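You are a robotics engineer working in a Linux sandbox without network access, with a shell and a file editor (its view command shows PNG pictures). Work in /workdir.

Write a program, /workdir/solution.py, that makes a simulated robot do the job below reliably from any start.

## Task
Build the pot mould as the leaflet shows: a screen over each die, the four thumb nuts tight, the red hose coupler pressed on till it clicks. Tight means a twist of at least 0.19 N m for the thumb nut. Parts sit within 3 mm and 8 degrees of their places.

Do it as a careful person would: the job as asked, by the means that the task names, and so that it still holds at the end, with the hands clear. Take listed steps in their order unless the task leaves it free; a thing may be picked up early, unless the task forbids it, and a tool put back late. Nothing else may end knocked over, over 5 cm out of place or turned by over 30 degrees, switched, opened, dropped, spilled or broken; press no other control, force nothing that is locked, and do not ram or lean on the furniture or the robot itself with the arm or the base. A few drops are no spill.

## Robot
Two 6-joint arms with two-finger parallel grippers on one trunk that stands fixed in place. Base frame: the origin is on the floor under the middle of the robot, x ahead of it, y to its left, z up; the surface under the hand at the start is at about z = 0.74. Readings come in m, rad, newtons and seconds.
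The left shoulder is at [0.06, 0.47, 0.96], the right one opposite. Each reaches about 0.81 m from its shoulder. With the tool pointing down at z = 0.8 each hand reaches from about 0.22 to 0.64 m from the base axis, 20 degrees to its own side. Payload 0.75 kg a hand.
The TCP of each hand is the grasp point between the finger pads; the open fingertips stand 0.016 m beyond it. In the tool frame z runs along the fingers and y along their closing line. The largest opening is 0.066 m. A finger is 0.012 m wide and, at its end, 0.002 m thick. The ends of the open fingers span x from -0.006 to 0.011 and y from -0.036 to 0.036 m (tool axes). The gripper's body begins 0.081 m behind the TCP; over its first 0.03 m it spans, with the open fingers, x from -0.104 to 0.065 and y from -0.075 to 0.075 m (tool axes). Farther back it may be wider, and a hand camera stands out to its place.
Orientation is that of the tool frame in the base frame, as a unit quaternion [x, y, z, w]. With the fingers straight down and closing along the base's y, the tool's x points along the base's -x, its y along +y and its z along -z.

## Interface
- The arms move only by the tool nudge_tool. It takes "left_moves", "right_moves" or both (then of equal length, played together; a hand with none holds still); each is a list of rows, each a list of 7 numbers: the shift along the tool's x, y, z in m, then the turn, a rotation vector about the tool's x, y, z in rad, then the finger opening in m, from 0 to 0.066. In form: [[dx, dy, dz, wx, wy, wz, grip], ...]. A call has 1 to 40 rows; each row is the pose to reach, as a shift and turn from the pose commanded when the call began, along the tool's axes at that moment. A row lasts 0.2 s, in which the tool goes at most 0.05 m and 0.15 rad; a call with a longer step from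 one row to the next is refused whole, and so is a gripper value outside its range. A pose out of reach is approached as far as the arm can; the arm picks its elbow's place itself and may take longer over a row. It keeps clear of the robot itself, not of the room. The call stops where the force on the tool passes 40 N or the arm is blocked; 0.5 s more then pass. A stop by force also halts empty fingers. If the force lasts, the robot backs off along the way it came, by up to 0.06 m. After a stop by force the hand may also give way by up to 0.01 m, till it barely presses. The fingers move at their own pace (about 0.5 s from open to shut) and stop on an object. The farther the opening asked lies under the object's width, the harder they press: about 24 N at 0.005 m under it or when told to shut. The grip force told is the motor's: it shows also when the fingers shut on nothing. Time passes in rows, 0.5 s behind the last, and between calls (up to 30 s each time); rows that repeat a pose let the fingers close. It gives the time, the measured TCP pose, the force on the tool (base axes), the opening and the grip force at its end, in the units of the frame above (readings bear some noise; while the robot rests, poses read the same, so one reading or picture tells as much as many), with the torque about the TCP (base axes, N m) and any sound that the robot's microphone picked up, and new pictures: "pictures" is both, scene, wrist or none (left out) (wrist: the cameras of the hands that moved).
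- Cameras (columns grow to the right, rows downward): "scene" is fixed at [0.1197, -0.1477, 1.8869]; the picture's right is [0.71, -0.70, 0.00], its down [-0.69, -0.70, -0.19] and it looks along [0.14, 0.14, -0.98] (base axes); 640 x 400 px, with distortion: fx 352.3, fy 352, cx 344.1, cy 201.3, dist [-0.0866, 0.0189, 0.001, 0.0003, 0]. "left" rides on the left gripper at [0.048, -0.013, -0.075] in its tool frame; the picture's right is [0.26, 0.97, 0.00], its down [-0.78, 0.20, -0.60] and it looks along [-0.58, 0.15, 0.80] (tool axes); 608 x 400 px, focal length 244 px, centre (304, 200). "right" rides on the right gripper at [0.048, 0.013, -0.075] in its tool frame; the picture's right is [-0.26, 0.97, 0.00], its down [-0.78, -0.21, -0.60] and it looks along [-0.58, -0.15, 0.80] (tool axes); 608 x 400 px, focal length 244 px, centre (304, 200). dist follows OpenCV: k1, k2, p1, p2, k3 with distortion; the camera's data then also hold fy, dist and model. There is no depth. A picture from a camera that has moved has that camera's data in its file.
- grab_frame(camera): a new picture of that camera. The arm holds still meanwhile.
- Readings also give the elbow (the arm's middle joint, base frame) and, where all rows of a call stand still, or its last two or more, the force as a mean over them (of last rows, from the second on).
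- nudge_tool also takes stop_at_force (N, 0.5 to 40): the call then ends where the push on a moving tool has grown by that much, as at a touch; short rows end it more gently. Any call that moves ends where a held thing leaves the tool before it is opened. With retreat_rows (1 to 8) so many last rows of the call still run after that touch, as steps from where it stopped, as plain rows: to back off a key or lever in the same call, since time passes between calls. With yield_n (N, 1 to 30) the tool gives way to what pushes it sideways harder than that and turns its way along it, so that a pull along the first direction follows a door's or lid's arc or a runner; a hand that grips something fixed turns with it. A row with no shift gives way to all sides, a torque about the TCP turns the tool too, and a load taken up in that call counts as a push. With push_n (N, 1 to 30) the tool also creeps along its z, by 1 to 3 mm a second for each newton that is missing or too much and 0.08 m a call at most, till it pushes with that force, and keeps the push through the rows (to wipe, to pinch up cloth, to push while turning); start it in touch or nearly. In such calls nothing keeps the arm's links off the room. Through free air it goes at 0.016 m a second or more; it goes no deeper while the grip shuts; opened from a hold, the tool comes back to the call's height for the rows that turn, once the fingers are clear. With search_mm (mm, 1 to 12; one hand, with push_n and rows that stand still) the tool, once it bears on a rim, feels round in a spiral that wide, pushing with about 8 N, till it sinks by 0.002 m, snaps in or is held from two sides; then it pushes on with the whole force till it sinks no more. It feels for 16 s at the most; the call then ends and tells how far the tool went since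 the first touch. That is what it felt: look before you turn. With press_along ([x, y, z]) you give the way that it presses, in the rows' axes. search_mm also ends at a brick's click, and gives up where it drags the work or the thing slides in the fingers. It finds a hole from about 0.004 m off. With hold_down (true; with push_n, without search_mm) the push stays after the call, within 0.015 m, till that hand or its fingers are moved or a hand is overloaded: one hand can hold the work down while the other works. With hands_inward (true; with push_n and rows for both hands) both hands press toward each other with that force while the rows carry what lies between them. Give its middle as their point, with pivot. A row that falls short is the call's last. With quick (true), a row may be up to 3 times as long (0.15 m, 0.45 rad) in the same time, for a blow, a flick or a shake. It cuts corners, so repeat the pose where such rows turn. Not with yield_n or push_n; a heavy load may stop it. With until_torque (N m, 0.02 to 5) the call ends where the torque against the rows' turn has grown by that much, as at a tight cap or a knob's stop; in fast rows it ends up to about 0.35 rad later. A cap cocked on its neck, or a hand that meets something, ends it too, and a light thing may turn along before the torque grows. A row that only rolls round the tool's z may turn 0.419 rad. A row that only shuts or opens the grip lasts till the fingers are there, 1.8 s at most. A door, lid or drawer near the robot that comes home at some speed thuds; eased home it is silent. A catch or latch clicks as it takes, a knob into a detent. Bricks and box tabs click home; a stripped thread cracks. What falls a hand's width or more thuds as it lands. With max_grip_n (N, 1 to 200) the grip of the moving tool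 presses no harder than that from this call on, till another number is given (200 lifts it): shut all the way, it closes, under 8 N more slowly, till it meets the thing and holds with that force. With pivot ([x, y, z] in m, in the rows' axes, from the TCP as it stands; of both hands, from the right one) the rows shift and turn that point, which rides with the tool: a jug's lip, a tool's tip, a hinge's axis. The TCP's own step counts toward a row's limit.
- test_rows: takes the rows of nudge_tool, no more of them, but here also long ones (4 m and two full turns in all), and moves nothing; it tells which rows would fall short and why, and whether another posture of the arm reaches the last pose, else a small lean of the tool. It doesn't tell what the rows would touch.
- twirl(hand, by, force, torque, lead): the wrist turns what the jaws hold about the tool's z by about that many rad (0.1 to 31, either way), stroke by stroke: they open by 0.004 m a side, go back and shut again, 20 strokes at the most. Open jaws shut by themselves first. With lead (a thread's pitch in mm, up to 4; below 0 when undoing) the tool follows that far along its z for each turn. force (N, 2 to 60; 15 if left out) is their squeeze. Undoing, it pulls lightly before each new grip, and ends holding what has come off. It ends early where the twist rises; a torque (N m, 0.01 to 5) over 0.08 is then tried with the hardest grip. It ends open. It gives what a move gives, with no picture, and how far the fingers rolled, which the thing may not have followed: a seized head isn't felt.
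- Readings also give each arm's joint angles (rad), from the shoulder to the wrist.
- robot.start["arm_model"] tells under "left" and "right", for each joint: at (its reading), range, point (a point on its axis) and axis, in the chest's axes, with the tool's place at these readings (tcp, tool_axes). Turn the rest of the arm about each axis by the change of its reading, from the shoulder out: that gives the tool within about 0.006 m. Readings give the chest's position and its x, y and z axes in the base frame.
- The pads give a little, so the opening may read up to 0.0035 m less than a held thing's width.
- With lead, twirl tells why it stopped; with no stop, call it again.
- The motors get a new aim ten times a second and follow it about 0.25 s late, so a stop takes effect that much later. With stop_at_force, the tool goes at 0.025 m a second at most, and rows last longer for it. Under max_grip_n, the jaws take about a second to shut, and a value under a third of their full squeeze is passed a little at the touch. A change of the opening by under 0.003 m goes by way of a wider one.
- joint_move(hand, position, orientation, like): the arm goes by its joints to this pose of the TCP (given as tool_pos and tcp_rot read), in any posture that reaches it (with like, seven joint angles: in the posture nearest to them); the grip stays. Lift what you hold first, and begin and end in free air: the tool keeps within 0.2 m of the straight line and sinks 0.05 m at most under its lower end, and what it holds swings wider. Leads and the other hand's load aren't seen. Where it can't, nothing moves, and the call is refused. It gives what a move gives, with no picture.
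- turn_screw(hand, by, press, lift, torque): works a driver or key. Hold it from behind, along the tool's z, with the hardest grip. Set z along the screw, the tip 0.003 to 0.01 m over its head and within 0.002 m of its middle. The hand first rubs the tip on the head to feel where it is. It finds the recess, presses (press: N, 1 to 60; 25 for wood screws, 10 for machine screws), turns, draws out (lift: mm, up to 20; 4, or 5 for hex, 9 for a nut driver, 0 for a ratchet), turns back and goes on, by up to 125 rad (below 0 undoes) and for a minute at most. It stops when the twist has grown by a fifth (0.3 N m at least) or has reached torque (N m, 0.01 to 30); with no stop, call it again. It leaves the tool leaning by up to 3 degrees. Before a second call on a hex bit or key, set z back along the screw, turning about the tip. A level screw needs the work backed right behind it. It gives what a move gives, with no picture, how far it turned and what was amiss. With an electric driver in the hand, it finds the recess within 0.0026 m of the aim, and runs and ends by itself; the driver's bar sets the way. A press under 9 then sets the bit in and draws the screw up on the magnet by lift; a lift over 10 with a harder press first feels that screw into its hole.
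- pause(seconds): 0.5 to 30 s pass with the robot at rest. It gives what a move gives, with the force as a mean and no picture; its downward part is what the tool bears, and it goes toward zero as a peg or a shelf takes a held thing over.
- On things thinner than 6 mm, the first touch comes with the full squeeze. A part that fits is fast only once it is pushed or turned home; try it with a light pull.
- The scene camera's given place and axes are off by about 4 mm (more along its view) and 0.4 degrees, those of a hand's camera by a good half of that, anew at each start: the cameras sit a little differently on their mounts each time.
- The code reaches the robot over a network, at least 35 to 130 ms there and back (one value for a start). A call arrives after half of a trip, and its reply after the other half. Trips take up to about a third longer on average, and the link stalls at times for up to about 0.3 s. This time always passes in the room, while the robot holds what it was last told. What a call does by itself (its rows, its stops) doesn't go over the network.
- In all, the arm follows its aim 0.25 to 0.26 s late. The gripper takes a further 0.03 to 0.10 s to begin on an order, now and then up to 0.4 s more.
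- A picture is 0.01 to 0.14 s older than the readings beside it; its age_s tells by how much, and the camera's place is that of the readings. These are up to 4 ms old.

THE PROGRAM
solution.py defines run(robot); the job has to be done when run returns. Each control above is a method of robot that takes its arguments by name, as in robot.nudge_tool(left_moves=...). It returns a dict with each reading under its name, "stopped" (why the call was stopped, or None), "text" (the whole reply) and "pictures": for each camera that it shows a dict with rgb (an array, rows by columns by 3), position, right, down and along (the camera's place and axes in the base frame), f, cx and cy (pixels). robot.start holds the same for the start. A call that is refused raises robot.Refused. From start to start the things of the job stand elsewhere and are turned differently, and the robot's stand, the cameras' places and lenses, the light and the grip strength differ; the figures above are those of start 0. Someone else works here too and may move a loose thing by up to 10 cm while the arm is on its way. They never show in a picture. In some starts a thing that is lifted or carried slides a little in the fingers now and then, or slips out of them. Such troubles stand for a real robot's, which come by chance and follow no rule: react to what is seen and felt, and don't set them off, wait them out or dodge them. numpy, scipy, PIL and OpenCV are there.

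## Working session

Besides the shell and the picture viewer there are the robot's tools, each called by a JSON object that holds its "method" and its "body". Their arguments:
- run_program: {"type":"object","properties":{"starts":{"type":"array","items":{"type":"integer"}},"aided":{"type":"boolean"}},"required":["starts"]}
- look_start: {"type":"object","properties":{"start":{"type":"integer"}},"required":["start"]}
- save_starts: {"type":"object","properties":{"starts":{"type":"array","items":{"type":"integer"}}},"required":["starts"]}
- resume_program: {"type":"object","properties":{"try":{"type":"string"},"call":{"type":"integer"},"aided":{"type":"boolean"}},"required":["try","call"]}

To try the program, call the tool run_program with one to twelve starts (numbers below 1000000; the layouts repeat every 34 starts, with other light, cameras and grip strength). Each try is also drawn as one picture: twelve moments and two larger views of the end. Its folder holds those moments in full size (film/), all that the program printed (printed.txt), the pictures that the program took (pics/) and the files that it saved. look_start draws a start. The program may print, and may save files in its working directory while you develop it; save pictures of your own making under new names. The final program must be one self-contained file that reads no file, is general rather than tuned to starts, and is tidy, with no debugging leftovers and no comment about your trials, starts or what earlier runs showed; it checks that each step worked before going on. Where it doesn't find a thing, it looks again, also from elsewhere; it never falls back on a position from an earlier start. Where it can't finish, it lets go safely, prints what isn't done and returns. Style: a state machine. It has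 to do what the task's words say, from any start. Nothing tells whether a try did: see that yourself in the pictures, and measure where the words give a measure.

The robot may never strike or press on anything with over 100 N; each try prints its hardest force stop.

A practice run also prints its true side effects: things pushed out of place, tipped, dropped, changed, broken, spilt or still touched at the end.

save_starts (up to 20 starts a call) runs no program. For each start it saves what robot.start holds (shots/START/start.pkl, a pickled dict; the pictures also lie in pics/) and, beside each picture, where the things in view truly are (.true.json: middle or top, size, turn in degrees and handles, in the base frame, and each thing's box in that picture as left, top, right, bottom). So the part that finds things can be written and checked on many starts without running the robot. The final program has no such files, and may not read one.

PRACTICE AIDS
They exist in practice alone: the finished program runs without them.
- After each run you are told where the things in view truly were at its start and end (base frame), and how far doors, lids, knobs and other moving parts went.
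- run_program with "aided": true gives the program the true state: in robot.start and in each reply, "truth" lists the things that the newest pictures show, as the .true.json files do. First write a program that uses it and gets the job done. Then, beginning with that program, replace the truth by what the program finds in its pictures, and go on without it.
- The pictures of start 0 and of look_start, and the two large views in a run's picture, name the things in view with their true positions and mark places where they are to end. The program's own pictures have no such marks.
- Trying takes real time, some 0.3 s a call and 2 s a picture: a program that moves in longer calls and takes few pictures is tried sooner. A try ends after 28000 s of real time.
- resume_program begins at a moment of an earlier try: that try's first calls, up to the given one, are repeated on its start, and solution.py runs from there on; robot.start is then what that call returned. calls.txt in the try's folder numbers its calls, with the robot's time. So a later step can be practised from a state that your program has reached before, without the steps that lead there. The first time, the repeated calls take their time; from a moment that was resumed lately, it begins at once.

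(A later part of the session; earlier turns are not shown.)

{"method": "run_program", "body": {"starts": [54,53,40,52,21,24,26,27,28,29,30,31], "aided": true}}

```text
start 54: the program ran to its end; ended at 309 s after 208 calls; force stops 0; side effects: none; picture: runs/024_start54/film.png
truly, at the start (base frame, m): round die middle [0.365, 0.397, 0.757], turned 152.0 degrees; round screen middle [0.474, -0.346, 0.758], turned 38.0 degrees; round die middle [0.382, 0.305, 0.757], turned -19.0 degrees; round screen middle [0.412, -0.061, 0.758], turned 116.0 degrees; round die middle [0.496, 0.304, 0.757], turned -79.0 degrees; round screen middle [0.494, -0.166, 0.758], turned -6.0 degrees; round-hole clamp bar middle [0.568, 0.382, 0.745], turned -87.0 degrees; square die middle [0.701, 0.104, 0.757], turned 104.0 degrees; square screen middle [0.385, -0.29, 0.758], turned -140.0 degrees; square die middle [0.454, 0.505, 0.757], turned -55.0 degrees; square screen middle [0.481, -0.246, 0.758], turned 122.0 degrees; square die middle [0.398, 0.077, 0.757], turned -38.0 degrees; square screen middle [0.446, -0.429, 0.758], turned 23.0 degrees; square-hole clamp bar middle [0.652, -0.276, 0.745], turned 44.0 degrees; thumb nut middle [0.494, 0.366, 0.754], turned 28.0 degrees; thumb nut middle [0.644, 0.259, 0.754], turned -51.0 degrees
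truly, at the end (base frame, m): round die middle [0.382, 0.325, 0.756], turned -157.0 degrees; round screen middle [0.474, -0.346, 0.758], turned 38.0 degrees; round die middle [0.577, -0.03, 0.789], turned 41.0 degrees; round screen middle [0.412, -0.061, 0.758], turned 116.0 degrees; round die middle [0.577, 0.03, 0.789], turned -154.0 degrees; round screen middle [0.494, -0.166, 0.758], turned -6.0 degrees; round-hole clamp bar middle [0.568, 0.382, 0.745], turned -87.0 degrees; square die middle [0.701, 0.104, 0.757], turned 104.0 degrees; square screen middle [0.385, -0.29, 0.758], turned -140.0 degrees; square die middle [0.454, 0.505, 0.757], turned -55.0 degrees; square screen middle [0.481, -0.246, 0.758], turned 122.0 degrees; square die middle [0.398, 0.077, 0.757], turned -38.0 degrees; square screen middle [0.446, -0.429, 0.758], turned 23.0 degrees; square-hole clamp bar middle [0.652, -0.276, 0.745], turned 44.0 degrees; thumb nut middle [0.494, 0.366, 0.754], turned 28.0 degrees; thumb nut middle [0.644, 0.259, 0.754], turned -51.0 degrees
Not done: round die, square die, square die, square die, round screen, round screen, round screen, square screen, square screen, square screen, round-hole bar, square-hole bar, thumb nut, thumb nut, thumb nut, thumb nut, hose coupler

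start 53: the program ran to its end; ended at 479 s after 298 calls; force stops 0; side effects: none; picture: runs/024_start53/film.png
truly, at the start (base frame, m): round die middle [0.664, 0.252, 0.757], turned -48.0 degrees; round screen middle [0.37, -0.033, 0.758], turned 75.0 degrees; round die middle [0.321, 0.265, 0.757], turned -165.0 degrees; round screen middle [0.415, -0.435, 0.758], turned 125.0 degrees; round die middle [0.406, 0.407, 0.757], turned -117.0 degrees; round screen middle [0.313, -0.453, 0.758], turned -92.0 degrees; round-hole clamp bar middle [0.6, 0.512, 0.745], turned -88.0 degrees; square die middle [0.319, 0.198, 0.757], turned -19.0 degrees; square screen middle [0.342, -0.118, 0.758], turned 11.0 degrees; square die middle [0.462, 0.304, 0.757], turned -140.0 degrees; square screen middle [0.322, -0.199, 0.758], turned 176.0 degrees; square die middle [0.4, 0.151, 0.757], turned 1.0 degrees; square screen middle [0.406, -0.357, 0.758], turned -4.0 degrees; square-hole clamp bar middle [0.577, -0.208, 0.745], turned -112.0 degrees; thumb nut middle [0.591, -0.036, 0.754], turned 117.0 degrees; thumb nut middle [0.306, 0.108, 0.754], turned -85.0 degrees
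truly, at the end (base frame, m): round die middle [0.528, 0.02, 0.789], turned -78.0 degrees; round screen middle [0.37, -0.033, 0.758], turned 75.0 degrees; round die middle [0.486, 0.161, 0.789], turned -165.0 degrees; round screen middle [0.415, -0.435, 0.758], turned 125.0 degrees; round die middle [0.527, 0.08, 0.789], turned 139.0 degrees; round screen middle [0.313, -0.453, 0.758], turned -92.0 degrees; round-hole clamp bar middle [0.6, 0.512, 0.745], turned -88.0 degrees; square die middle [0.319, 0.198, 0.757], turned -19.0 degrees; square screen middle [0.342, -0.118, 0.758], turned 11.0 degrees; square die middle [0.462, 0.304, 0.757], turned -140.0 degrees; square screen middle [0.322, -0.199, 0.758], turned 176.0 degrees; square die middle [0.4, 0.151, 0.757], turned 1.0 degrees; square screen middle [0.406, -0.357, 0.758], turned -4.0 degrees; square-hole clamp bar middle [0.577, -0.208, 0.745], turned -112.0 degrees; thumb nut middle [0.375, 0.049, 0.754], turned 178.0 degrees; thumb nut middle [0.306, 0.108, 0.754], turned -85.0 degrees
search, round die: a die is not to be seen
search, round die: a die is not to be seen
search, round die: a die is not to be seen
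Not done: round die, square die, square die, square die, round screen, round screen, round screen, square screen, square screen, square screen, round-hole bar, square-hole bar, thumb nut, thumb nut, thumb nut, thumb nut, hose coupler

start 40: the program ran to its end; ended at 687 s after 436 calls; force stops 0; side effects: pm round die0 on the floor; picture: runs/024_start40/film.png
truly, at the start (base frame, m): round die middle [0.326, -0.083, 0.757], turned 118.0 degrees; round screen middle [0.651, -0.442, 0.758], turned -71.0 degrees; round die middle [0.548, 0.123, 0.757], turned -9.0 degrees; round screen middle [0.421, -0.44, 0.758], turned 72.0 degrees; round die middle [0.343, 0.055, 0.757], turned -32.0 degrees; round screen middle [0.347, -0.519, 0.758], turned -170.0 degrees; round-hole clamp bar middle [0.66, 0.343, 0.745], turned 105.0 degrees; square die middle [0.396, 0.404, 0.757], turned -29.0 degrees; square screen middle [0.633, -0.269, 0.758], turned 158.0 degrees; square die middle [0.533, 0.22, 0.757], turned -165.0 degrees; square screen middle [0.45, -0.584, 0.758], turned -17.0 degrees; square die middle [0.453, 0.306, 0.757], turned 140.0 degrees; square screen middle [0.437, -0.355, 0.758], turned 78.0 degrees; square-hole clamp bar middle [0.519, -0.395, 0.745], turned 88.0 degrees; thumb nut middle [0.389, 0.234, 0.754], turned 148.0 degrees; thumb nut middle [0.619, 0.011, 0.754], turned 133.0 degrees
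truly, at the end (base frame, m): round die middle [0.296, -0.05, 0.016], turned -113.0 degrees; round screen middle [0.651, -0.442, 0.758], turned -71.0 degrees; round die middle [0.527, -0.07, 0.789], turned 115.0 degrees; round screen middle [0.421, -0.44, 0.758], turned 72.0 degrees; round die middle [0.527, -0.009, 0.789], turned -32.0 degrees; round screen middle [0.347, -0.519, 0.758], turned -170.0 degrees; round-hole clamp bar middle [0.66, 0.343, 0.745], turned 105.0 degrees; square die middle [0.396, 0.404, 0.757], turned -29.0 degrees; square screen middle [0.633, -0.269, 0.758], turned 158.0 degrees; square die middle [0.529, 0.233, 0.757], turned 176.0 degrees; square screen middle [0.45, -0.584, 0.758], turned -17.0 degrees; square die middle [0.453, 0.306, 0.757], turned 140.0 degrees; square screen middle [0.437, -0.355, 0.758], turned 78.0 degrees; square-hole clamp bar middle [0.519, -0.395, 0.745], turned 88.0 degrees; thumb nut middle [0.389, 0.234, 0.754], turned 148.0 degrees; thumb nut middle [0.414, 0.159, 0.754], turned 73.0 degrees
carry, round die: it has slipped out of the fingers
search, round die: a die is not to be seen
search, round die: a die is not to be seen
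search, round die: a die is not to be seen
search, round die: a die is not to be seen
search, round die: a die is not to be seen
Not done: round die, square die, square die, square die, round screen, round screen, round screen, square screen, square screen, square screen, round-hole bar, square-hole bar, thumb nut, thumb nut, thumb nut, thumb nut, hose coupler

start 52: the program ran to its end; ended at 693 s after 421 calls; force stops 0; side effects: none; picture: runs/024_start52/film.png
truly, at the start (base frame, m): round die middle [0.376, 0.091, 0.757], turned 78.0 degrees; round screen middle [0.521, -0.184, 0.758], turned -62.0 degrees; round die middle [0.438, 0.486, 0.757], turned 155.0 degrees; round screen middle [0.488, -0.339, 0.758], turned -147.0 degrees; round die middle [0.358, 0.456, 0.757], turned -119.0 degrees; round screen middle [0.599, -0.475, 0.758], turned 32.0 degrees; round-hole clamp bar middle [0.624, 0.373, 0.745], turned 52.0 degrees; square die middle [0.484, 0.22, 0.757], turned -2.0 degrees; square screen middle [0.419, -0.039, 0.758], turned -85.0 degrees; square die middle [0.409, 0.37, 0.757], turned -159.0 degrees; square screen middle [0.4, -0.256, 0.758], turned -81.0 degrees; square die middle [0.402, 0.155, 0.757], turned -76.0 degrees; square screen middle [0.368, -0.405, 0.758], turned 16.0 degrees; square-hole clamp bar middle [0.612, -0.276, 0.745], turned -96.0 degrees; thumb nut middle [0.692, 0.117, 0.754], turned -143.0 degrees; thumb nut middle [0.435, 0.285, 0.754], turned -48.0 degrees
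truly, at the end (base frame, m): round die middle [0.577, 0.03, 0.789], turned 95.0 degrees; round screen middle [0.521, -0.184, 0.758], turned -62.0 degrees; round die middle [0.577, -0.03, 0.789], turned 35.0 degrees; round screen middle [0.488, -0.339, 0.758], turned -147.0 degrees; round die middle [0.553, 0.305, 0.767], turned 141.0 degrees; round screen middle [0.599, -0.475, 0.758], turned 32.0 degrees; round-hole clamp bar middle [0.623, 0.371, 0.745], turned 52.0 degrees; square die middle [0.484, 0.22, 0.757], turned -2.0 degrees; square screen middle [0.419, -0.039, 0.758], turned -85.0 degrees; square die middle [0.409, 0.37, 0.757], turned -159.0 degrees; square screen middle [0.4, -0.256, 0.758], turned -81.0 degrees; square die middle [0.402, 0.155, 0.757], turned -76.0 degrees; square screen middle [0.368, -0.405, 0.758], turned 16.0 degrees; square-hole clamp bar middle [0.612, -0.276, 0.745], turned -96.0 degrees; thumb nut middle [0.692, 0.117, 0.754], turned -143.0 degrees; thumb nut middle [0.435, 0.285, 0.754], turned -48.0 degrees
search, round die: a die is not to be seen
search, round die: a die is not to be seen
search, round die: a die is not to be seen
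search, round die: a die is not to be seen
Not done: round die, square die, square die, square die, round screen, round screen, round screen, square screen, square screen, square screen, round-hole bar, square-hole bar, thumb nut, thumb nut, thumb nut, thumb nut, hose coupler

start 21: the program ran to its end; ended at 453 s after 295 calls; force stops 0; side effects: pm round die2 on the floor; picture: runs/024_start21/film.png
truly, at the start (base frame, m): round die middle [0.342, 0.082, 0.757], turned -28.0 degrees; round screen middle [0.399, -0.245, 0.758], turned -138.0 degrees; round die middle [0.393, 0.255, 0.757], turned 155.0 degrees; round screen middle [0.608, -0.428, 0.758], turned 102.0 degrees; round die middle [0.348, 0.36, 0.757], turned 36.0 degrees; round-hole clamp bar middle [0.602, 0.431, 0.745], turned 83.0 degrees; square die middle [0.529, 0.245, 0.757], turned -82.0 degrees; square screen middle [0.308, -0.264, 0.758], turned 73.0 degrees; square die middle [0.539, 0.174, 0.757], turned 153.0 degrees; square screen middle [0.454, -0.351, 0.758], turned -137.0 degrees; square die middle [0.471, 0.38, 0.757], turned -98.0 degrees; square screen middle [0.366, -0.403, 0.758], turned 27.0 degrees; square-hole clamp bar middle [0.642, -0.307, 0.745], turned 180.0 degrees; thumb nut middle [0.597, 0.226, 0.754], turned -116.0 degrees; thumb nut middle [0.547, -0.177, 0.754], turned 89.0 degrees; thumb nut middle [0.358, -0.056, 0.754], turned -117.0 degrees
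truly, at the end (base frame, m): round die middle [0.527, -0.02, 0.789], turned -72.0 degrees; round screen middle [0.399, -0.245, 0.758], turned -138.0 degrees; round die middle [0.527, 0.04, 0.789], turned -160.0 degrees; round screen middle [0.608, -0.428, 0.758], turned 102.0 degrees; round die middle [0.152, -0.861, 0.016], turned 155.0 degrees; round screen middle [0.468, -0.439, 0.758], turned -97.0 degrees; round-hole clamp bar middle [0.602, 0.431, 0.745], turned 83.0 degrees; square die middle [0.529, 0.245, 0.757], turned -82.0 degrees; square screen middle [0.308, -0.264, 0.758], turned 73.0 degrees; square die middle [0.539, 0.174, 0.757], turned 153.0 degrees; square screen middle [0.454, -0.351, 0.758], turned -137.0 degrees; square die middle [0.471, 0.38, 0.757], turned -98.0 degrees; square screen middle [0.366, -0.403, 0.758], turned 27.0 degrees; square-hole clamp bar middle [0.642, -0.307, 0.745], turned 180.0 degrees; thumb nut middle [0.597, 0.226, 0.754], turned -116.0 degrees; thumb nut middle [0.547, -0.177, 0.754], turned 89.0 degrees
search, round die: a die is not to be seen
search, round die: a die is not to be seen
search, round die: a die is not to be seen
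Not done: round die, square die, square die, square die, round screen, round screen, round screen, square screen, square screen, square screen, round-hole bar, square-hole bar, thumb nut, thumb nut, thumb nut, thumb nut, hose coupler

start 24: the program ran to its end; ended at 428 s after 258 calls; force stops 0; side effects: none; picture: runs/024_start24/film.png
truly, at the start (base frame, m): round die middle [0.657, 0.132, 0.757], turned 87.0 degrees; round screen middle [0.335, -0.358, 0.758], turned -176.0 degrees; round die middle [0.342, 0.144, 0.757], turned 1.0 degrees; round screen middle [0.647, -0.471, 0.758], turned 103.0 degrees; round die middle [0.419, 0.347, 0.757], turned 70.0 degrees; round screen middle [0.332, -0.681, 0.758], turned 6.0 degrees; round-hole clamp bar middle [0.525, 0.153, 0.745], turned -94.0 degrees; square die middle [0.346, 0.282, 0.757], turned -102.0 degrees; square screen middle [0.442, -0.392, 0.758], turned 39.0 degrees; square die middle [0.36, -0.016, 0.757], turned -69.0 degrees; square screen middle [0.416, -0.635, 0.758], turned 130.0 degrees; square die middle [0.386, -0.289, 0.757], turned 54.0 degrees; square screen middle [0.341, -0.518, 0.758], turned -148.0 degrees; square-hole clamp bar middle [0.535, -0.495, 0.745], turned -90.0 degrees; thumb nut middle [0.36, 0.2, 0.754], turned 104.0 degrees; thumb nut middle [0.411, -0.19, 0.754], turned -166.0 degrees
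truly, at the end (base frame, m): round die middle [0.559, 0.032, 0.763], turned -152.0 degrees; round screen middle [0.335, -0.358, 0.758], turned -176.0 degrees; round die middle [0.527, -0.11, 0.789], turned -74.0 degrees; round screen middle [0.647, -0.471, 0.758], turned 103.0 degrees; round die middle [0.527, -0.169, 0.789], turned 85.0 degrees; round screen middle [0.332, -0.681, 0.758], turned 6.0 degrees; round-hole clamp bar middle [0.525, 0.153, 0.745], turned -94.0 degrees; square die middle [0.346, 0.282, 0.757], turned -102.0 degrees; square screen middle [0.442, -0.392, 0.758], turned 39.0 degrees; square die middle [0.36, -0.016, 0.757], turned -69.0 degrees; square screen middle [0.416, -0.635, 0.758], turned 130.0 degrees; square die middle [0.386, -0.289, 0.757], turned 54.0 degrees; square screen middle [0.341, -0.518, 0.758], turned -148.0 degrees; square-hole clamp bar middle [0.535, -0.495, 0.745], turned -90.0 degrees; thumb nut middle [0.36, 0.2, 0.754], turned 104.0 degrees; thumb nut middle [0.411, -0.19, 0.754], turned -166.0 degrees
locate, round die: it is not where it was
locate, round die: it is not where it was
locate, round die: it is not where it was
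locate, round die: it is not where it was
locate, round die: it is not where it was
locate, round die: it is not where it was
locate, round die: it is not where it was
Not done: round die, square die, square die, square die, round screen, round screen, round screen, square screen, square screen, square screen, round-hole bar, square-hole bar, thumb nut, thumb nut, thumb nut, thumb nut, hose coupler

start 26: the program ran to its end; ended at 484 s after 292 calls; force stops 0; side effects: none; picture: runs/024_start26/film.png
truly, at the start (base frame, m): round die middle [0.626, 0.191, 0.757], turned 12.0 degrees; round screen middle [0.569, -0.482, 0.758], turned -177.0 degrees; round die middle [0.453, 0.071, 0.757], turned 155.0 degrees; round screen middle [0.329, -0.452, 0.758], turned -52.0 degrees; round die middle [0.366, 0.352, 0.757], turned -102.0 degrees; round screen middle [0.462, -0.514, 0.758], turned -156.0 degrees; round-hole clamp bar middle [0.549, 0.153, 0.745], turned 87.0 degrees; square die middle [0.334, 0.207, 0.757], turned -40.0 degrees; square screen middle [0.322, -0.578, 0.758], turned 169.0 degrees; square die middle [0.429, 0.297, 0.757], turned -5.0 degrees; square screen middle [0.351, -0.287, 0.758], turned -68.0 degrees; square die middle [0.421, 0.238, 0.757], turned 67.0 degrees; square screen middle [0.456, -0.648, 0.758], turned -87.0 degrees; square-hole clamp bar middle [0.67, -0.484, 0.745], turned 103.0 degrees; thumb nut middle [0.293, 0.049, 0.754], turned -111.0 degrees; thumb nut middle [0.355, -0.063, 0.754], turned 169.0 degrees
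truly, at the end (base frame, m): round die middle [0.503, 0.458, 0.756], turned -179.0 degrees; round screen middle [0.569, -0.482, 0.758], turned -177.0 degrees; round die middle [0.514, -0.025, 0.789], turned 142.0 degrees; round screen middle [0.329, -0.452, 0.758], turned -52.0 degrees; round die middle [0.528, -0.06, 0.789], turned -42.0 degrees; round screen middle [0.462, -0.514, 0.758], turned -156.0 degrees; round-hole clamp bar middle [0.549, 0.153, 0.745], turned 87.0 degrees; square die middle [0.334, 0.207, 0.757], turned -40.0 degrees; square screen middle [0.322, -0.578, 0.758], turned 169.0 degrees; square die middle [0.429, 0.297, 0.757], turned -5.0 degrees; square screen middle [0.351, -0.287, 0.758], turned -68.0 degrees; square die middle [0.421, 0.238, 0.757], turned 67.0 degrees; square screen middle [0.456, -0.648, 0.758], turned -87.0 degrees; square-hole clamp bar middle [0.67, -0.484, 0.745], turned 103.0 degrees; thumb nut middle [0.293, 0.049, 0.754], turned -111.0 degrees; thumb nut middle [0.355, -0.063, 0.754], turned 169.0 degrees
search, round die: a die is not to be seen
grasp, round die: the left arm fell short: stopped in row 7 (left hand): the held thing left the tool; the commanded pose is now the measured one
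search, round die: a die is not to be seen
search, round die: a die is not to be seen
search, round die: a die is not to be seen
Not done: round die, round die, square die, square die, square die, round screen, round screen, round screen, square screen, square screen, square screen, round-hole bar, square-hole bar, thumb nut, thumb nut, thumb nut, thumb nut, hose coupler

start 27: the program ran to its end; ended at 868 s after 620 calls; force stops 0; side effects: none; picture: runs/024_start27/film.png
truly, at the start (base frame, m): round die middle [0.38, 0.43, 0.757], turned -1.0 degrees; round screen middle [0.399, -0.197, 0.758], turned 85.0 degrees; round die middle [0.315, 0.501, 0.757], turned 8.0 degrees; round screen middle [0.327, -0.132, 0.758], turned -8.0 degrees; round die middle [0.33, 0.351, 0.757], turned -67.0 degrees; round screen middle [0.62, -0.026, 0.758], turned -109.0 degrees; round-hole clamp bar middle [0.564, 0.512, 0.745], turned 60.0 degrees; square die middle [0.455, 0.687, 0.757], turned 48.0 degrees; square screen middle [0.329, -0.328, 0.758], turned 72.0 degrees; square die middle [0.422, 0.542, 0.757], turned 174.0 degrees; square screen middle [0.609, 0.057, 0.758], turned -113.0 degrees; square die middle [0.368, 0.2, 0.757], turned 114.0 degrees; square screen middle [0.461, -0.346, 0.758], turned -8.0 degrees; square-hole clamp bar middle [0.637, -0.225, 0.745], turned 26.0 degrees; thumb nut middle [0.371, 0.27, 0.754], turned 170.0 degrees; thumb nut middle [0.304, 0.171, 0.754], turned -45.0 degrees
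truly, at the end (base frame, m): round die middle [0.528, 0.24, 0.789], turned -163.0 degrees; round screen middle [0.527, 0.119, 0.79], turned 161.0 degrees; round screen middle [0.494, 0.056, 0.79], turned 5.0 degrees; round screen middle [0.527, 0.179, 0.79], turned -138.0 degrees; round-hole clamp bar middle [0.564, 0.512, 0.745], turned 60.0 degrees; square die middle [0.463, 0.18, 0.789], turned 90.0 degrees; square screen middle [0.329, -0.328, 0.758], turned 72.0 degrees; square die middle [0.463, 0.24, 0.789], turned -180.0 degrees; square screen middle [0.609, 0.057, 0.758], turned -113.0 degrees; square die middle [0.463, 0.12, 0.789], turned 90.0 degrees; square screen middle [0.461, -0.346, 0.758], turned -8.0 degrees; square-hole clamp bar middle [0.637, -0.225, 0.745], turned 26.0 degrees; thumb nut middle [0.371, 0.27, 0.754], turned 170.0 degrees; thumb nut middle [0.304, 0.171, 0.754], turned -45.0 degrees; thumb nut middle [0.43, -0.045, 0.754], turned -6.0 degrees; thumb nut middle [0.414, 0.01, 0.754], turned 68.0 degrees
Not done: round screen, square screen, square screen, square screen, round-hole bar, square-hole bar, thumb nut, thumb nut, thumb nut, thumb nut, hose coupler

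start 28: the program ran to its end; ended at 555 s after 388 calls; force stops 0; side effects: pm square die0 on the floor; picture: runs/024_start28/film.png
truly, at the start (base frame, m): round die middle [0.348, 0.15, 0.757], turned -16.0 degrees; round screen middle [0.461, -0.157, 0.758], turned 180.0 degrees; round die middle [0.345, 0.372, 0.757], turned 144.0 degrees; round screen middle [0.43, -0.309, 0.758], turned -117.0 degrees; round die middle [0.389, 0.498, 0.757], turned -31.0 degrees; round screen middle [0.613, -0.195, 0.758], turned 81.0 degrees; round-hole clamp bar middle [0.535, 0.405, 0.745], turned -90.0 degrees; square die middle [0.38, 0.222, 0.757], turned -80.0 degrees; square screen middle [0.373, -0.108, 0.758], turned -9.0 degrees; square die middle [0.413, 0.276, 0.757], turned -172.0 degrees; square screen middle [0.326, -0.243, 0.758], turned -105.0 degrees; square die middle [0.326, 0.078, 0.757], turned -130.0 degrees; square screen middle [0.418, -0.393, 0.758], turned -160.0 degrees; square-hole clamp bar middle [0.535, -0.245, 0.745], turned -90.0 degrees; thumb nut middle [0.417, 0.335, 0.754], turned -6.0 degrees; thumb nut middle [0.598, 0.353, 0.754], turned -166.0 degrees
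truly, at the end (base frame, m): round die middle [0.527, 0.02, 0.789], turned 44.0 degrees; round screen middle [0.461, -0.157, 0.758], turned 180.0 degrees; round die middle [0.527, 0.14, 0.789], turned 68.0 degrees; round screen middle [0.43, -0.309, 0.758], turned -117.0 degrees; round die middle [0.527, 0.08, 0.789], turned -1.0 degrees; round screen middle [0.613, -0.195, 0.758], turned 81.0 degrees; round-hole clamp bar middle [0.535, 0.405, 0.745], turned -90.0 degrees; square screen middle [0.373, -0.108, 0.758], turned -9.0 degrees; square die middle [0.463, 0.08, 0.789], turned 179.0 degrees; square screen middle [0.326, -0.243, 0.758], turned -105.0 degrees; square die middle [0.463, 0.02, 0.789], turned 180.0 degrees; square screen middle [0.418, -0.393, 0.758], turned -160.0 degrees; square-hole clamp bar middle [0.535, -0.245, 0.745], turned -90.0 degrees; thumb nut middle [0.417, 0.335, 0.754], turned -6.0 degrees; thumb nut middle [0.598, 0.353, 0.754], turned -166.0 degrees; thumb nut middle [0.614, 0.175, 0.754], turned 8.0 degrees
search, square die: a die is not to be seen
search, square die: a die is not to be seen
search, square die: a die is not to be seen
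Not done: square die, round screen, round screen, round screen, square screen, square screen, square screen, round-hole bar, square-hole bar, thumb nut, thumb nut, thumb nut, thumb nut, hose coupler

start 29: the program ran to its end; ended at 516 s after 336 calls; force stops 0; side effects: pm round die1 on the floor; picture: runs/024_start29/film.png
truly, at the start (base frame, m): round die middle [0.615, 0.276, 0.757], turned 162.0 degrees; round screen middle [0.375, 0.038, 0.758], turned 32.0 degrees; round die middle [0.31, 0.683, 0.757], turned -101.0 degrees; round screen middle [0.428, -0.067, 0.758], turned -25.0 degrees; round die middle [0.338, 0.386, 0.757], turned 3.0 degrees; round screen middle [0.437, -0.163, 0.758], turned 111.0 degrees; round-hole clamp bar middle [0.636, 0.624, 0.745], turned 60.0 degrees; square die middle [0.317, 0.487, 0.757], turned 127.0 degrees; square screen middle [0.56, -0.016, 0.758], turned 19.0 degrees; square die middle [0.425, 0.584, 0.757], turned -21.0 degrees; square screen middle [0.355, -0.147, 0.758], turned 5.0 degrees; square die middle [0.586, 0.433, 0.757], turned -160.0 degrees; square screen middle [0.425, -0.359, 0.758], turned -33.0 degrees; square-hole clamp bar middle [0.641, -0.219, 0.745], turned -63.0 degrees; thumb nut middle [0.527, 0.389, 0.754], turned -65.0 degrees; thumb nut middle [0.333, 0.191, 0.754], turned 155.0 degrees
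truly, at the end (base frame, m): round die middle [0.527, 0.12, 0.789], turned 133.0 degrees; round screen middle [0.375, 0.038, 0.758], turned 32.0 degrees; round screen middle [0.428, -0.067, 0.758], turned -25.0 degrees; round die middle [0.527, 0.18, 0.789], turned -12.0 degrees; round screen middle [0.437, -0.163, 0.758], turned 111.0 degrees; round-hole clamp bar middle [0.636, 0.624, 0.745], turned 60.0 degrees; square die middle [0.317, 0.487, 0.757], turned 127.0 degrees; square screen middle [0.56, -0.016, 0.758], turned 19.0 degrees; square die middle [0.425, 0.584, 0.757], turned -21.0 degrees; square screen middle [0.355, -0.147, 0.758], turned 5.0 degrees; square die middle [0.586, 0.433, 0.757], turned -160.0 degrees; square screen middle [0.425, -0.359, 0.758], turned -33.0 degrees; square-hole clamp bar middle [0.641, -0.219, 0.745], turned -63.0 degrees; thumb nut middle [0.527, 0.389, 0.754], turned -65.0 degrees; thumb nut middle [0.333, 0.191, 0.754], turned 155.0 degrees; thumb nut middle [0.458, 0.022, 0.754], turned -57.0 degrees
search, round die: a die is not to be seen
search, round die: a die is not to be seen
search, round die: a die is not to be seen
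search, round die: a die is not to be seen
Not done: round die, square die, square die, square die, round screen, round screen, round screen, square screen, square screen, square screen, round-hole bar, square-hole bar, thumb nut, thumb nut, thumb nut, thumb nut, hose coupler

start 30: the program ran to its end; ended at 1405 s after 1064 calls; force stops 0; side effects: none; picture: runs/024_start30/film.png
truly, at the start (base frame, m): round die middle [0.466, 0.26, 0.757], turned 74.0 degrees; round screen middle [0.64, -0.127, 0.758], turned -51.0 degrees; round die middle [0.55, 0.168, 0.757], turned 69.0 degrees; round screen middle [0.475, -0.523, 0.758], turned 91.0 degrees; round die middle [0.384, 0.118, 0.757], turned -28.0 degrees; round screen middle [0.388, -0.469, 0.758], turned 50.0 degrees; round-hole clamp bar middle [0.663, 0.386, 0.745], turned -15.0 degrees; square die middle [0.316, 0.369, 0.757], turned -96.0 degrees; square screen middle [0.322, -0.123, 0.758], turned 125.0 degrees; square die middle [0.409, 0.4, 0.757], turned 81.0 degrees; square screen middle [0.321, -0.215, 0.758], turned 148.0 degrees; square die middle [0.635, 0.171, 0.757], turned -126.0 degrees; square screen middle [0.707, -0.281, 0.758], turned -105.0 degrees; square-hole clamp bar middle [0.536, -0.35, 0.745], turned -92.0 degrees; thumb nut middle [0.367, -0.054, 0.754], turned 117.0 degrees; thumb nut middle [0.313, 0.008, 0.754], turned -138.0 degrees
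truly, at the end (base frame, m): round screen middle [0.526, 0.04, 0.79], turned -49.0 degrees; round screen middle [0.526, -0.02, 0.79], turned -164.0 degrees; round screen middle [0.527, -0.08, 0.79], turned 139.0 degrees; round-hole clamp bar middle [0.527, -0.019, 0.779], turned -90.0 degrees; square screen middle [0.464, -0.019, 0.79], turned 0.0 degrees; square screen middle [0.463, -0.08, 0.79], turned 179.0 degrees; square screen middle [0.463, 0.04, 0.79], turned 0.0 degrees; square-hole clamp bar middle [0.463, -0.02, 0.779], turned -90.0 degrees; thumb nut middle [0.463, -0.136, 0.805], turned 63.0 degrees; thumb nut middle [0.527, 0.096, 0.805], turned 117.0 degrees; thumb nut middle [0.463, 0.096, 0.805], turned 160.0 degrees; thumb nut middle [0.527, -0.136, 0.805], turned 28.0 degrees; hose coupler middle [0.589, -0.02, 0.787], turned 88.0 degrees
grasp, round die: it is not as it seemed from above
carry, round-hole bar: the right arm fell short: stopped in row 7 (right hand): the held thing left the tool; the commanded pose is now the measured one
The mould is built.

start 31: the program ran to its end; ended at 2218 s after 1335 calls; force stops 0; side effects: none; picture: runs/024_start31/film.png
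truly, at the start (base frame, m): round die middle [0.623, 0.332, 0.757], turned 178.0 degrees; round screen middle [0.616, -0.1, 0.758], turned 99.0 degrees; round die middle [0.316, 0.179, 0.757], turned 135.0 degrees; round screen middle [0.443, -0.297, 0.758], turned 130.0 degrees; round die middle [0.318, 0.421, 0.757], turned 133.0 degrees; round screen middle [0.592, -0.358, 0.758], turned 77.0 degrees; round-hole clamp bar middle [0.62, 0.451, 0.745], turned 3.0 degrees; square die middle [0.5, 0.363, 0.757], turned 61.0 degrees; square screen middle [0.353, -0.166, 0.758], turned -60.0 degrees; square die middle [0.616, 0.182, 0.757], turned 86.0 degrees; square screen middle [0.475, -0.448, 0.758], turned 112.0 degrees; square die middle [0.431, 0.261, 0.757], turned -39.0 degrees; square screen middle [0.359, -0.45, 0.758], turned -123.0 degrees; square-hole clamp bar middle [0.643, -0.231, 0.745], turned -15.0 degrees; thumb nut middle [0.497, 0.294, 0.754], turned -115.0 degrees; thumb nut middle [0.442, 0.372, 0.754], turned -31.0 degrees
truly, at the end (base frame, m): round screen middle [0.528, 0.02, 0.79], turned 98.0 degrees; round screen middle [0.527, 0.14, 0.79], turned -63.0 degrees; round screen middle [0.528, 0.08, 0.79], turned -158.0 degrees; round-hole clamp bar middle [0.527, 0.081, 0.779], turned -90.0 degrees; square screen middle [0.463, 0.079, 0.79], turned 0.0 degrees; square screen middle [0.464, 0.019, 0.79], turned -90.0 degrees; square screen middle [0.464, 0.139, 0.79], turned -1.0 degrees; square-hole clamp bar middle [0.464, 0.079, 0.779], turned 90.0 degrees; thumb nut middle [0.527, 0.196, 0.805], turned 112.0 degrees; thumb nut middle [0.463, -0.036, 0.805], turned -42.0 degrees; thumb nut middle [0.527, -0.036, 0.805], turned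 165.0 degrees; thumb nut middle [0.275, 0.062, 0.754], turned 34.0 degrees; hose coupler middle [0.445, -0.113, 0.762], turned 144.0 degrees
grasp, square die: the left arm fell short: stopped in row 7 (left hand): the held thing left the tool; the commanded pose is now the measured one
grasp, thumb nut: it is not as it seemed from above
grasp, thumb nut: the fingers do not get round it
DEV LIMIT
Not done: thumb nut, hose coupler
```

```bash
cd /workdir && ls && wc -l src/*.py dev/*.py
```

```text
dev
pics
runs
shots
solution.py
src
src_old1
src_old2
src_old3
start0
tmp
    17 src/00_head.py
   185 src/10_geom.py
   132 src/20_parts.py
   303 src/30_picture.py
   242 src/40_arm.py
   382 src/50_world.py
   338 src/60_plan.py
   577 src/90_job.py
    22 dev/a1.py
    45 dev/a10.py
    10 dev/a11.py
    10 dev/a12.py
    14 dev/a13.py
    28 dev/a2.py
    14 dev/a3.py
    47 dev/a4.py
    49 dev/a5.py
    35 dev/a6.py
    20 dev/a7.py
    10 dev/a8.py
    24 dev/a9.py
    78 dev/debug.py
     5 dev/ed.py
    16 dev/exp10.py
    30 dev/exp11.py
    34 dev/exp2.py
    11 dev/exp3.py
    23 dev/exp4.py
    16 dev/exp5.py
    30 dev/exp6.py
    17 dev/exp7.py
     6 dev/exp8.py
    16 dev/exp9.py
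    62 dev/exp_base.py
    26 dev/exp_head.py
    97 dev/fit0.py
    22 dev/fit1.py
    37 dev/fit2.py
    22 dev/kin.py
    20 dev/layouts.py
    10 dev/mont.py
    16 dev/nuts.py
    25 dev/ortho.py
    24 dev/replay.py
    14 dev/show.py
    21 dev/stats.py
    16 dev/t1.py
    19 dev/t_col.py
    16 dev/t_det.py
    19 dev/t_leaf.py
    11 dev/t_p2.py
    14 dev/t_p3.py
    12 dev/t_p4.py
    30 dev/t_plan.py
    25 dev/t_right.py
    17 dev/t_top.py
  3361 total
```

```bash
cd /workdir && cat src/00_head.py src/10_geom.py src/20_parts.py
```

```text
"""Build the pot mould with two arms."""

from dataclasses import dataclass, replace
from enum import Enum, auto
from functools import cached_property
from itertools import chain, groupby, product

import cv2
import numpy as np
from scipy.spatial.transform import Rotation

MM = 0.001
DEG = np.pi / 180
UP = np.array([0.0, 0.0, 1.0])
TABLE = 0.74


# ---------------------------------------------------------------------------------------------
# Poses
# ---------------------------------------------------------------------------------------------

def rot_y(a):
    c, s = np.cos(a), np.sin(a)
    return np.array([[c, 0, s], [0, 1, 0], [-s, 0, c]])


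def rot_z(a):
    c, s = np.cos(a), np.sin(a)
    return np.array([[c, -s, 0], [s, c, 0], [0, 0, 1]])


def rot_of(vector):
    return cv2.Rodrigues(np.asarray(vector, float))[0]


def vec_of(rot):
    return Rotation.from_matrix(rot).as_rotvec()


def pose(place=(0, 0, 0), rot=None):
    out = np.eye(4)
    out[:3, 3] = place
    if rot is not None:
        out[:3, :3] = rot
    return out


def inverse(frame):
    return pose(-frame[:3, :3].T @ frame[:3, 3], frame[:3, :3].T)


def apply(frame, points):
    return np.asarray(points) @ frame[:3, :3].T + frame[:3, 3]


def nudged(frame, step):
    """The frame shifted and turned by a 6-vector along its own axes."""
    return frame @ pose(step[:3], rot_of(step[3:]))


def between(first, second):
    """The 6-vector that nudges the first frame into the second."""
    delta = inverse(first) @ second
    return np.r_[delta[:3, 3], vec_of(delta[:3, :3])]


def adjoint(frame):
    """Turns a nudge of a frame's child into the same motion as a nudge of the frame itself."""
    rot = frame[:3, :3]
    return np.block([[rot, np.cross(frame[:3, 3], rot.T).T], [np.zeros((3, 3)), rot]])


def shifted(frame, x=0.0, y=0.0, z=0.0):
    return pose((x, y, z)) @ frame


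def turned(frame, pivot, rot):
    return pose(pivot, rot) @ pose(-pivot) @ frame


def yaw_of(frame):
    return np.arctan2(frame[1, 0] - frame[0, 1], frame[0, 0] + frame[1, 1])


def lean_of(frame):
    return np.arccos(np.clip(frame[2, 2], -1, 1))


def wrap(angle, period=2 * np.pi):
    return (angle + period / 2) % period - period / 2


def norm(vector):
    return float(np.linalg.norm(vector))


# ---------------------------------------------------------------------------------------------
# Shapes: convex solids whose edges are matched against pictures
# ---------------------------------------------------------------------------------------------

def disc(radius, x=0.0, y=0.0, sides=24):
    a = (np.arange(sides) + 0.5) * 2 * np.pi / sides
    return np.c_[x + radius * np.cos(a), y + radius * np.sin(a)]


def box(half_x, half_y, corner=0.0, x=0.0, y=0.0):
    points = []
    for k, (sx, sy) in enumerate(((1, 1), (-1, 1), (-1, -1), (1, -1))):
        for a in (np.linspace(0, 1, 3 if corner else 1) + k) * np.pi / 2:
            points.append((x + sx * (half_x - corner) + corner * np.cos(a),
                           y + sy * (half_y - corner) + corner * np.sin(a)))
    return np.array(points)


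class Solid:
    """A frustum between two outlines, with optional through holes. Arguments are in mm."""

    def __init__(self, z0, z1, bottom, top=None, holes=(), step=1.5):
        top = bottom if top is None else top
        self.samples = []
        lower, upper, normals = self.add_wall(z0, z1, bottom, top, step)
        for hole in holes:
            self.add_wall(z0, z1, hole[::-1], hole[::-1], step)
        self.samples = np.vstack(self.samples)
        self.corners = np.vstack([lower, upper])
        self.normals = np.vstack([normals, UP, -UP])
        self.offsets = np.r_[(normals * lower).sum(1), z1 * MM, -z0 * MM]
        self.middle = self.corners.mean(0)
        self.radius = np.linalg.norm(self.corners - self.middle, axis=1).max()
        self.holes = []
        for hole in holes:
            side = np.roll(hole, -1, 0) - hole
            out = np.c_[side[:, 1], -side[:, 0]] / np.linalg.norm(side, axis=1)[:, None]
            self.holes.append((out, (out * hole).sum(1) * MM))

    def add_wall(self, z0, z1, bottom, top, step):
        """Sample a wall's edges as rows of: point, tangent, both face normals, length, sharpness."""
        lower = np.c_[bottom, np.full(len(bottom), z0)] * MM
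        upper = np.c_[top, np.full(len(top), z1)] * MM
        normals = np.cross(np.roll(lower, -1, 0) - lower, upper - lower)
        normals /= np.linalg.norm(normals, axis=1)[:, None]
        for i, normal in enumerate(normals):
            j = (i + 1) % len(lower)
            for a, b, other in ((lower[i], lower[j], -UP), (upper[i], upper[j], UP),
                                (lower[i], upper[i], normals[i - 1])):
                length = norm(b - a)
                count = max(1, round(length / (step * MM)))
                points = a + np.outer((np.arange(count) + 0.5) / count, b - a)
                rest = np.r_[(b - a) / length, normal, other, length / count, normal @ other < 0.5]
                self.samples.append(np.c_[points, np.tile(rest, (count, 1))])
        return lower, upper, normals

    def gaps(self, points):
        """How far each point lies outside, at least."""
        return (points @ self.normals.T - self.offsets).max(1)

    def hides(self, eye, points):
        """Which of the points this solid hides from the eye."""
        rays = points - eye
        to_middle = self.middle - eye
        along = rays @ to_middle / np.linalg.norm(rays, axis=1)
        near = np.flatnonzero(to_middle @ to_middle - along ** 2 < self.radius ** 2)
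        hidden = np.zeros(len(points), bool)
        if len(near):
            rate = rays[near] @ self.normals.T + 1e-12
            t = (self.offsets - 0.2 * MM - self.normals @ eye) / rate
            enter = np.where(rate < 0, t, 0).max(1)
            leave = np.where(rate > 0, t, 1).min(1).clip(max=1)
            hit = enter < leave
            for out, offsets in self.holes:
                through = [((eye[:2] + rays[near, :2] * s[:, None]) @ out.T < offsets + 0.2 * MM).all(1)
                           for s in (enter, leave)]
                hit &= ~(through[0] & through[1])
            hidden[near] = hit
        return hidden


class Shape:
    """A rigid set of solids; its origin is the middle of its foot."""

    def __init__(self, *solids):
        self.solids = solids
        self.samples = np.vstack([s.samples for s in solids])
        self.corners = np.vstack([s.corners for s in solids])

    def gaps(self, points):
        return np.min([s.gaps(points) for s in self.solids], axis=0)

    def hides(self, eye, points):
        return np.any([s.hides(eye, points) for s in self.solids], axis=0)

    def edges(self, eye):
        """The samples that show as edges from the eye, and which of them are outlines."""
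        sight = eye - self.samples[:, :3]
        first = (sight * self.samples[:, 6:9]).sum(1) > 0
        second = (sight * self.samples[:, 9:12]).sum(1) > 0
        outline = first != second
        keep = np.flatnonzero(outline | (first & (self.samples[:, 13] > 0)))
        keep = keep[~self.hides(eye, self.samples[keep, :3])]
        return self.samples[keep], outline[keep]


# ---------------------------------------------------------------------------------------------
# The kit (sizes in mm)
# ---------------------------------------------------------------------------------------------

DECK, ROW, PITCH, STUD_Y, STUD_TOP = 32, 32, 60, 116, 53
NIPPLE_X, BLOCK_TOP, NIPPLE_TOP, PEG_TOP = 94, 23.3, 35, 41
COLUMNS = (PITCH, 0, -PITCH)

PLATE = Shape(
    Solid(0, 31.1, box(67.1, 139.2), step=3),
    Solid(0, BLOCK_TOP, box(22.8, 31.6, x=88.8), step=3),
    Solid(0, 7.3, box(13.8, 163.9), step=2),
    Solid(BLOCK_TOP, NIPPLE_TOP, disc(6, NIPPLE_X, 0, 16)),
    *[Solid(31.1, PEG_TOP, disc(7.9, ROW, y)) for y in COLUMNS],
    *[Solid(31.1, PEG_TOP, box(7.7, 7.7, 0, -ROW, y)) for y in COLUMNS],
    *[Solid(31.1, STUD_TOP, disc(4, x, y, 16)) for x in (ROW, -ROW) for y in (STUD_Y, -STUD_Y)])

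LEAFLET = Shape(Solid(4, 268, box(1, 209), box(1, 209, x=158), step=6))
LEAFLET_ROOM = Solid(0, 275, box(110, 214, x=105), box(28, 214, x=187))      # with its stand and a margin


def bar_shape(window):
    holes = [window + (0, y) for y in COLUMNS] + [disc(4.65, 0, y, 16) for y in (STUD_Y, -STUD_Y)]
    return Shape(Solid(0, 9.3, box(28.35, 128.9), holes=holes, step=2.5))


@dataclass(frozen=True, eq=False)
class Kind:
    name: str
    family: str
    colour: str
    folds: int          # how many turns about its axis look alike; 0 for a round part
    shape: Shape
    weight: float = 0.3
    leans: tuple = ()   # at which it can rest when it has toppled, in degrees; the first is on its side

    @cached_property
    def height(self):
        return self.shape.corners[:, 2].max()

    @cached_property
    def radius(self):
        return np.linalg.norm(self.shape.corners[:, :2], axis=1).max()

    def middle(self, frame):
        return apply(frame, self.height / 2 * UP)

    def resting(self, place, rot):
        """The part's pose when it is turned so and rests on a level surface with its middle over a place."""
        frame = pose(rot=rot)
        return pose(place - np.r_[self.middle(frame)[:2], apply(frame, self.shape.corners)[:, 2].min()], rot)

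    def rests(self, place, toppled):
        """The poses in which the part may be found at a place."""
        yaws = {0: [0], 2: range(0, 180, 4), 4: range(0, 90, 10)}[self.folds]
        return [self.resting(place, rot_z(yaw * DEG) @ rot_y(lean * DEG))
                for lean in (0, *self.leans * toppled) for yaw in (range(0, 360, 12) if lean % 180 else yaws)]


ROUND_DIE = Kind("round die", "die", "brass", 0, Shape(
    Solid(0, 32.6, disc(18.7, sides=40), disc(14, sides=40))), 1.6, (98, 180))
SQUARE_DIE = Kind("square die", "die", "brass", 4, Shape(
    Solid(0, 32.6, box(16.7, 16.7, 2.6), box(12.6, 12.6, 2.6))), 1.6, (97, 180))
ROUND_SCREEN = Kind("round screen", "screen", "steel", 0, Shape(
    Solid(0, 1.9, disc(26.1, sides=40), holes=[disc(19.4, sides=40)]),
    Solid(1.9, 36.6, disc(21.4, sides=40), disc(15.9, sides=40))), leans=(106, 180))
SQUARE_SCREEN = Kind("square screen", "screen", "steel", 4, Shape(
    Solid(0, 1.9, box(24.6, 24.6, 4.4), holes=[box(17.4, 17.4, 1.5)]),
    Solid(1.9, 36.6, box(19.3, 19.3, 1.5), box(14.3, 14.3, 1.5))), leans=(106, 180))
ROUND_BAR = Kind("round-hole bar", "bar", "blue", 2, bar_shape(disc(22.95, sides=40)), 3.2)
SQUARE_BAR = Kind("square-hole bar", "bar", "blue", 2, bar_shape(box(20.7, 20.7, 4.3)), 3.2)
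NUT = Kind("thumb nut", "nut", "black", 0, Shape(
    Solid(0, 14.7, disc(8.65)), Solid(14.7, 26.8, disc(13.6))), leans=(90, 72, 180))
COUPLER = Kind("hose coupler", "coupler", "red", 0, Shape(
    Solid(0, 12.8, disc(11.9)), Solid(12.8, 26.1, disc(10.2)),
    Solid(26.1, 44.3, disc(5.8, sides=16), disc(5.3, sides=16), holes=[disc(3.6, sides=16)])), leans=(97,))
BASE = Kind("base plate", "plate", "steel", 1, PLATE)

KINDS = (ROUND_DIE, SQUARE_DIE, ROUND_SCREEN, SQUARE_SCREEN, ROUND_BAR, SQUARE_BAR, NUT, COUPLER)
COUNTS = {"bar": 2, "die": 6, "nut": 4, "coupler": 1, "screen": 6}
FASTENINGS = {NUT: 2, COUPLER: 1}


def kinds_of(family):
    return [kind for kind in KINDS if kind.family == family]


# One finger in the tool frame, y counted from its pad: its outline as the hand's camera sees it,
# and convex pieces that cover it.
FINGER_OUTLINE = np.array([[[16.95, 19.5, -25], [8.6, 2.25, 15.65]], [[6.5, 0.1, 15.6], [-0.9, 0, 15.4]],
                           [[-0.9, 0, 15.4], [-14.5, 3.7, -22.7]]]) * MM
FINGER_PIECES = [np.array(piece) * MM for piece in (
    [[8.6, 0, 15.7], [8.6, 2.3, 15.7], [-1, 0, 15.5], [-1, 2.3, 15.5], [24, 34, -59], [24, 7, -59],
     [-28, 7, -59], [-28, 34, -59]],
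    [[x, y, z] for y in (7, 30) for x, z in ((14, -36), (22, -40), (25, -48), (22, -56), (15, -59),
                                             (15, -80), (-28, -80), (-28, -59))])]


def both_fingers(points, opening):
    return [(points + (0, opening / 2, 0)) * (1, side, 1) for side in (1, -1)]


@dataclass(eq=False)
class Slot:
    """A place for a part, in the plate's frame. A spare one is a free spot on the table."""
    kind: Kind
    frame: np.ndarray
    entry: float = 0.0      # how far above its seat the part can first touch something
    mouth: float = 0.0      # how far above its seat the close fit begins
    drop: float = 0.0       # how far above its seat it is let go, where the fingers have no room below
    fastenings: int = 0     # how often the part is still to be felt tight or heard to click
    spare: bool = False
    filled: bool = False
    tries: int = 0


def leaflet_steps():
    """The slots, grouped and ordered as the leaflet has them."""
    def row(kind, x, ys, seat, entry, mouth, drop=0):
        heights = np.array([entry - seat, mouth - seat, drop]) * MM
        return [Slot(kind, pose(np.array([x, y, seat]) * MM), *heights, FASTENINGS.get(kind, 0)) for y in ys]
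    die_top, screen_top, flange, clamp = DECK + 34, DECK + 37, DECK + 2.3, DECK + 12.3
    return [row(ROUND_DIE, ROW, COLUMNS, DECK, PEG_TOP, PEG_TOP),
            row(SQUARE_DIE, -ROW, COLUMNS, DECK, PEG_TOP, PEG_TOP),
            row(ROUND_SCREEN, ROW, COLUMNS, DECK, die_top, die_top),
            row(SQUARE_SCREEN, -ROW, COLUMNS, DECK, die_top, die_top),
            row(ROUND_BAR, ROW, [0], flange, screen_top, STUD_TOP, 8),
            row(SQUARE_BAR, -ROW, [0], flange, screen_top, STUD_TOP, 8),
            [slot for x in (ROW, -ROW) for slot in row(NUT, x, (STUD_Y, -STUD_Y), clamp, STUD_TOP, STUD_TOP)],
            row(COUPLER, NIPPLE_X, [0], BLOCK_TOP, NIPPLE_TOP, NIPPLE_TOP)]
```

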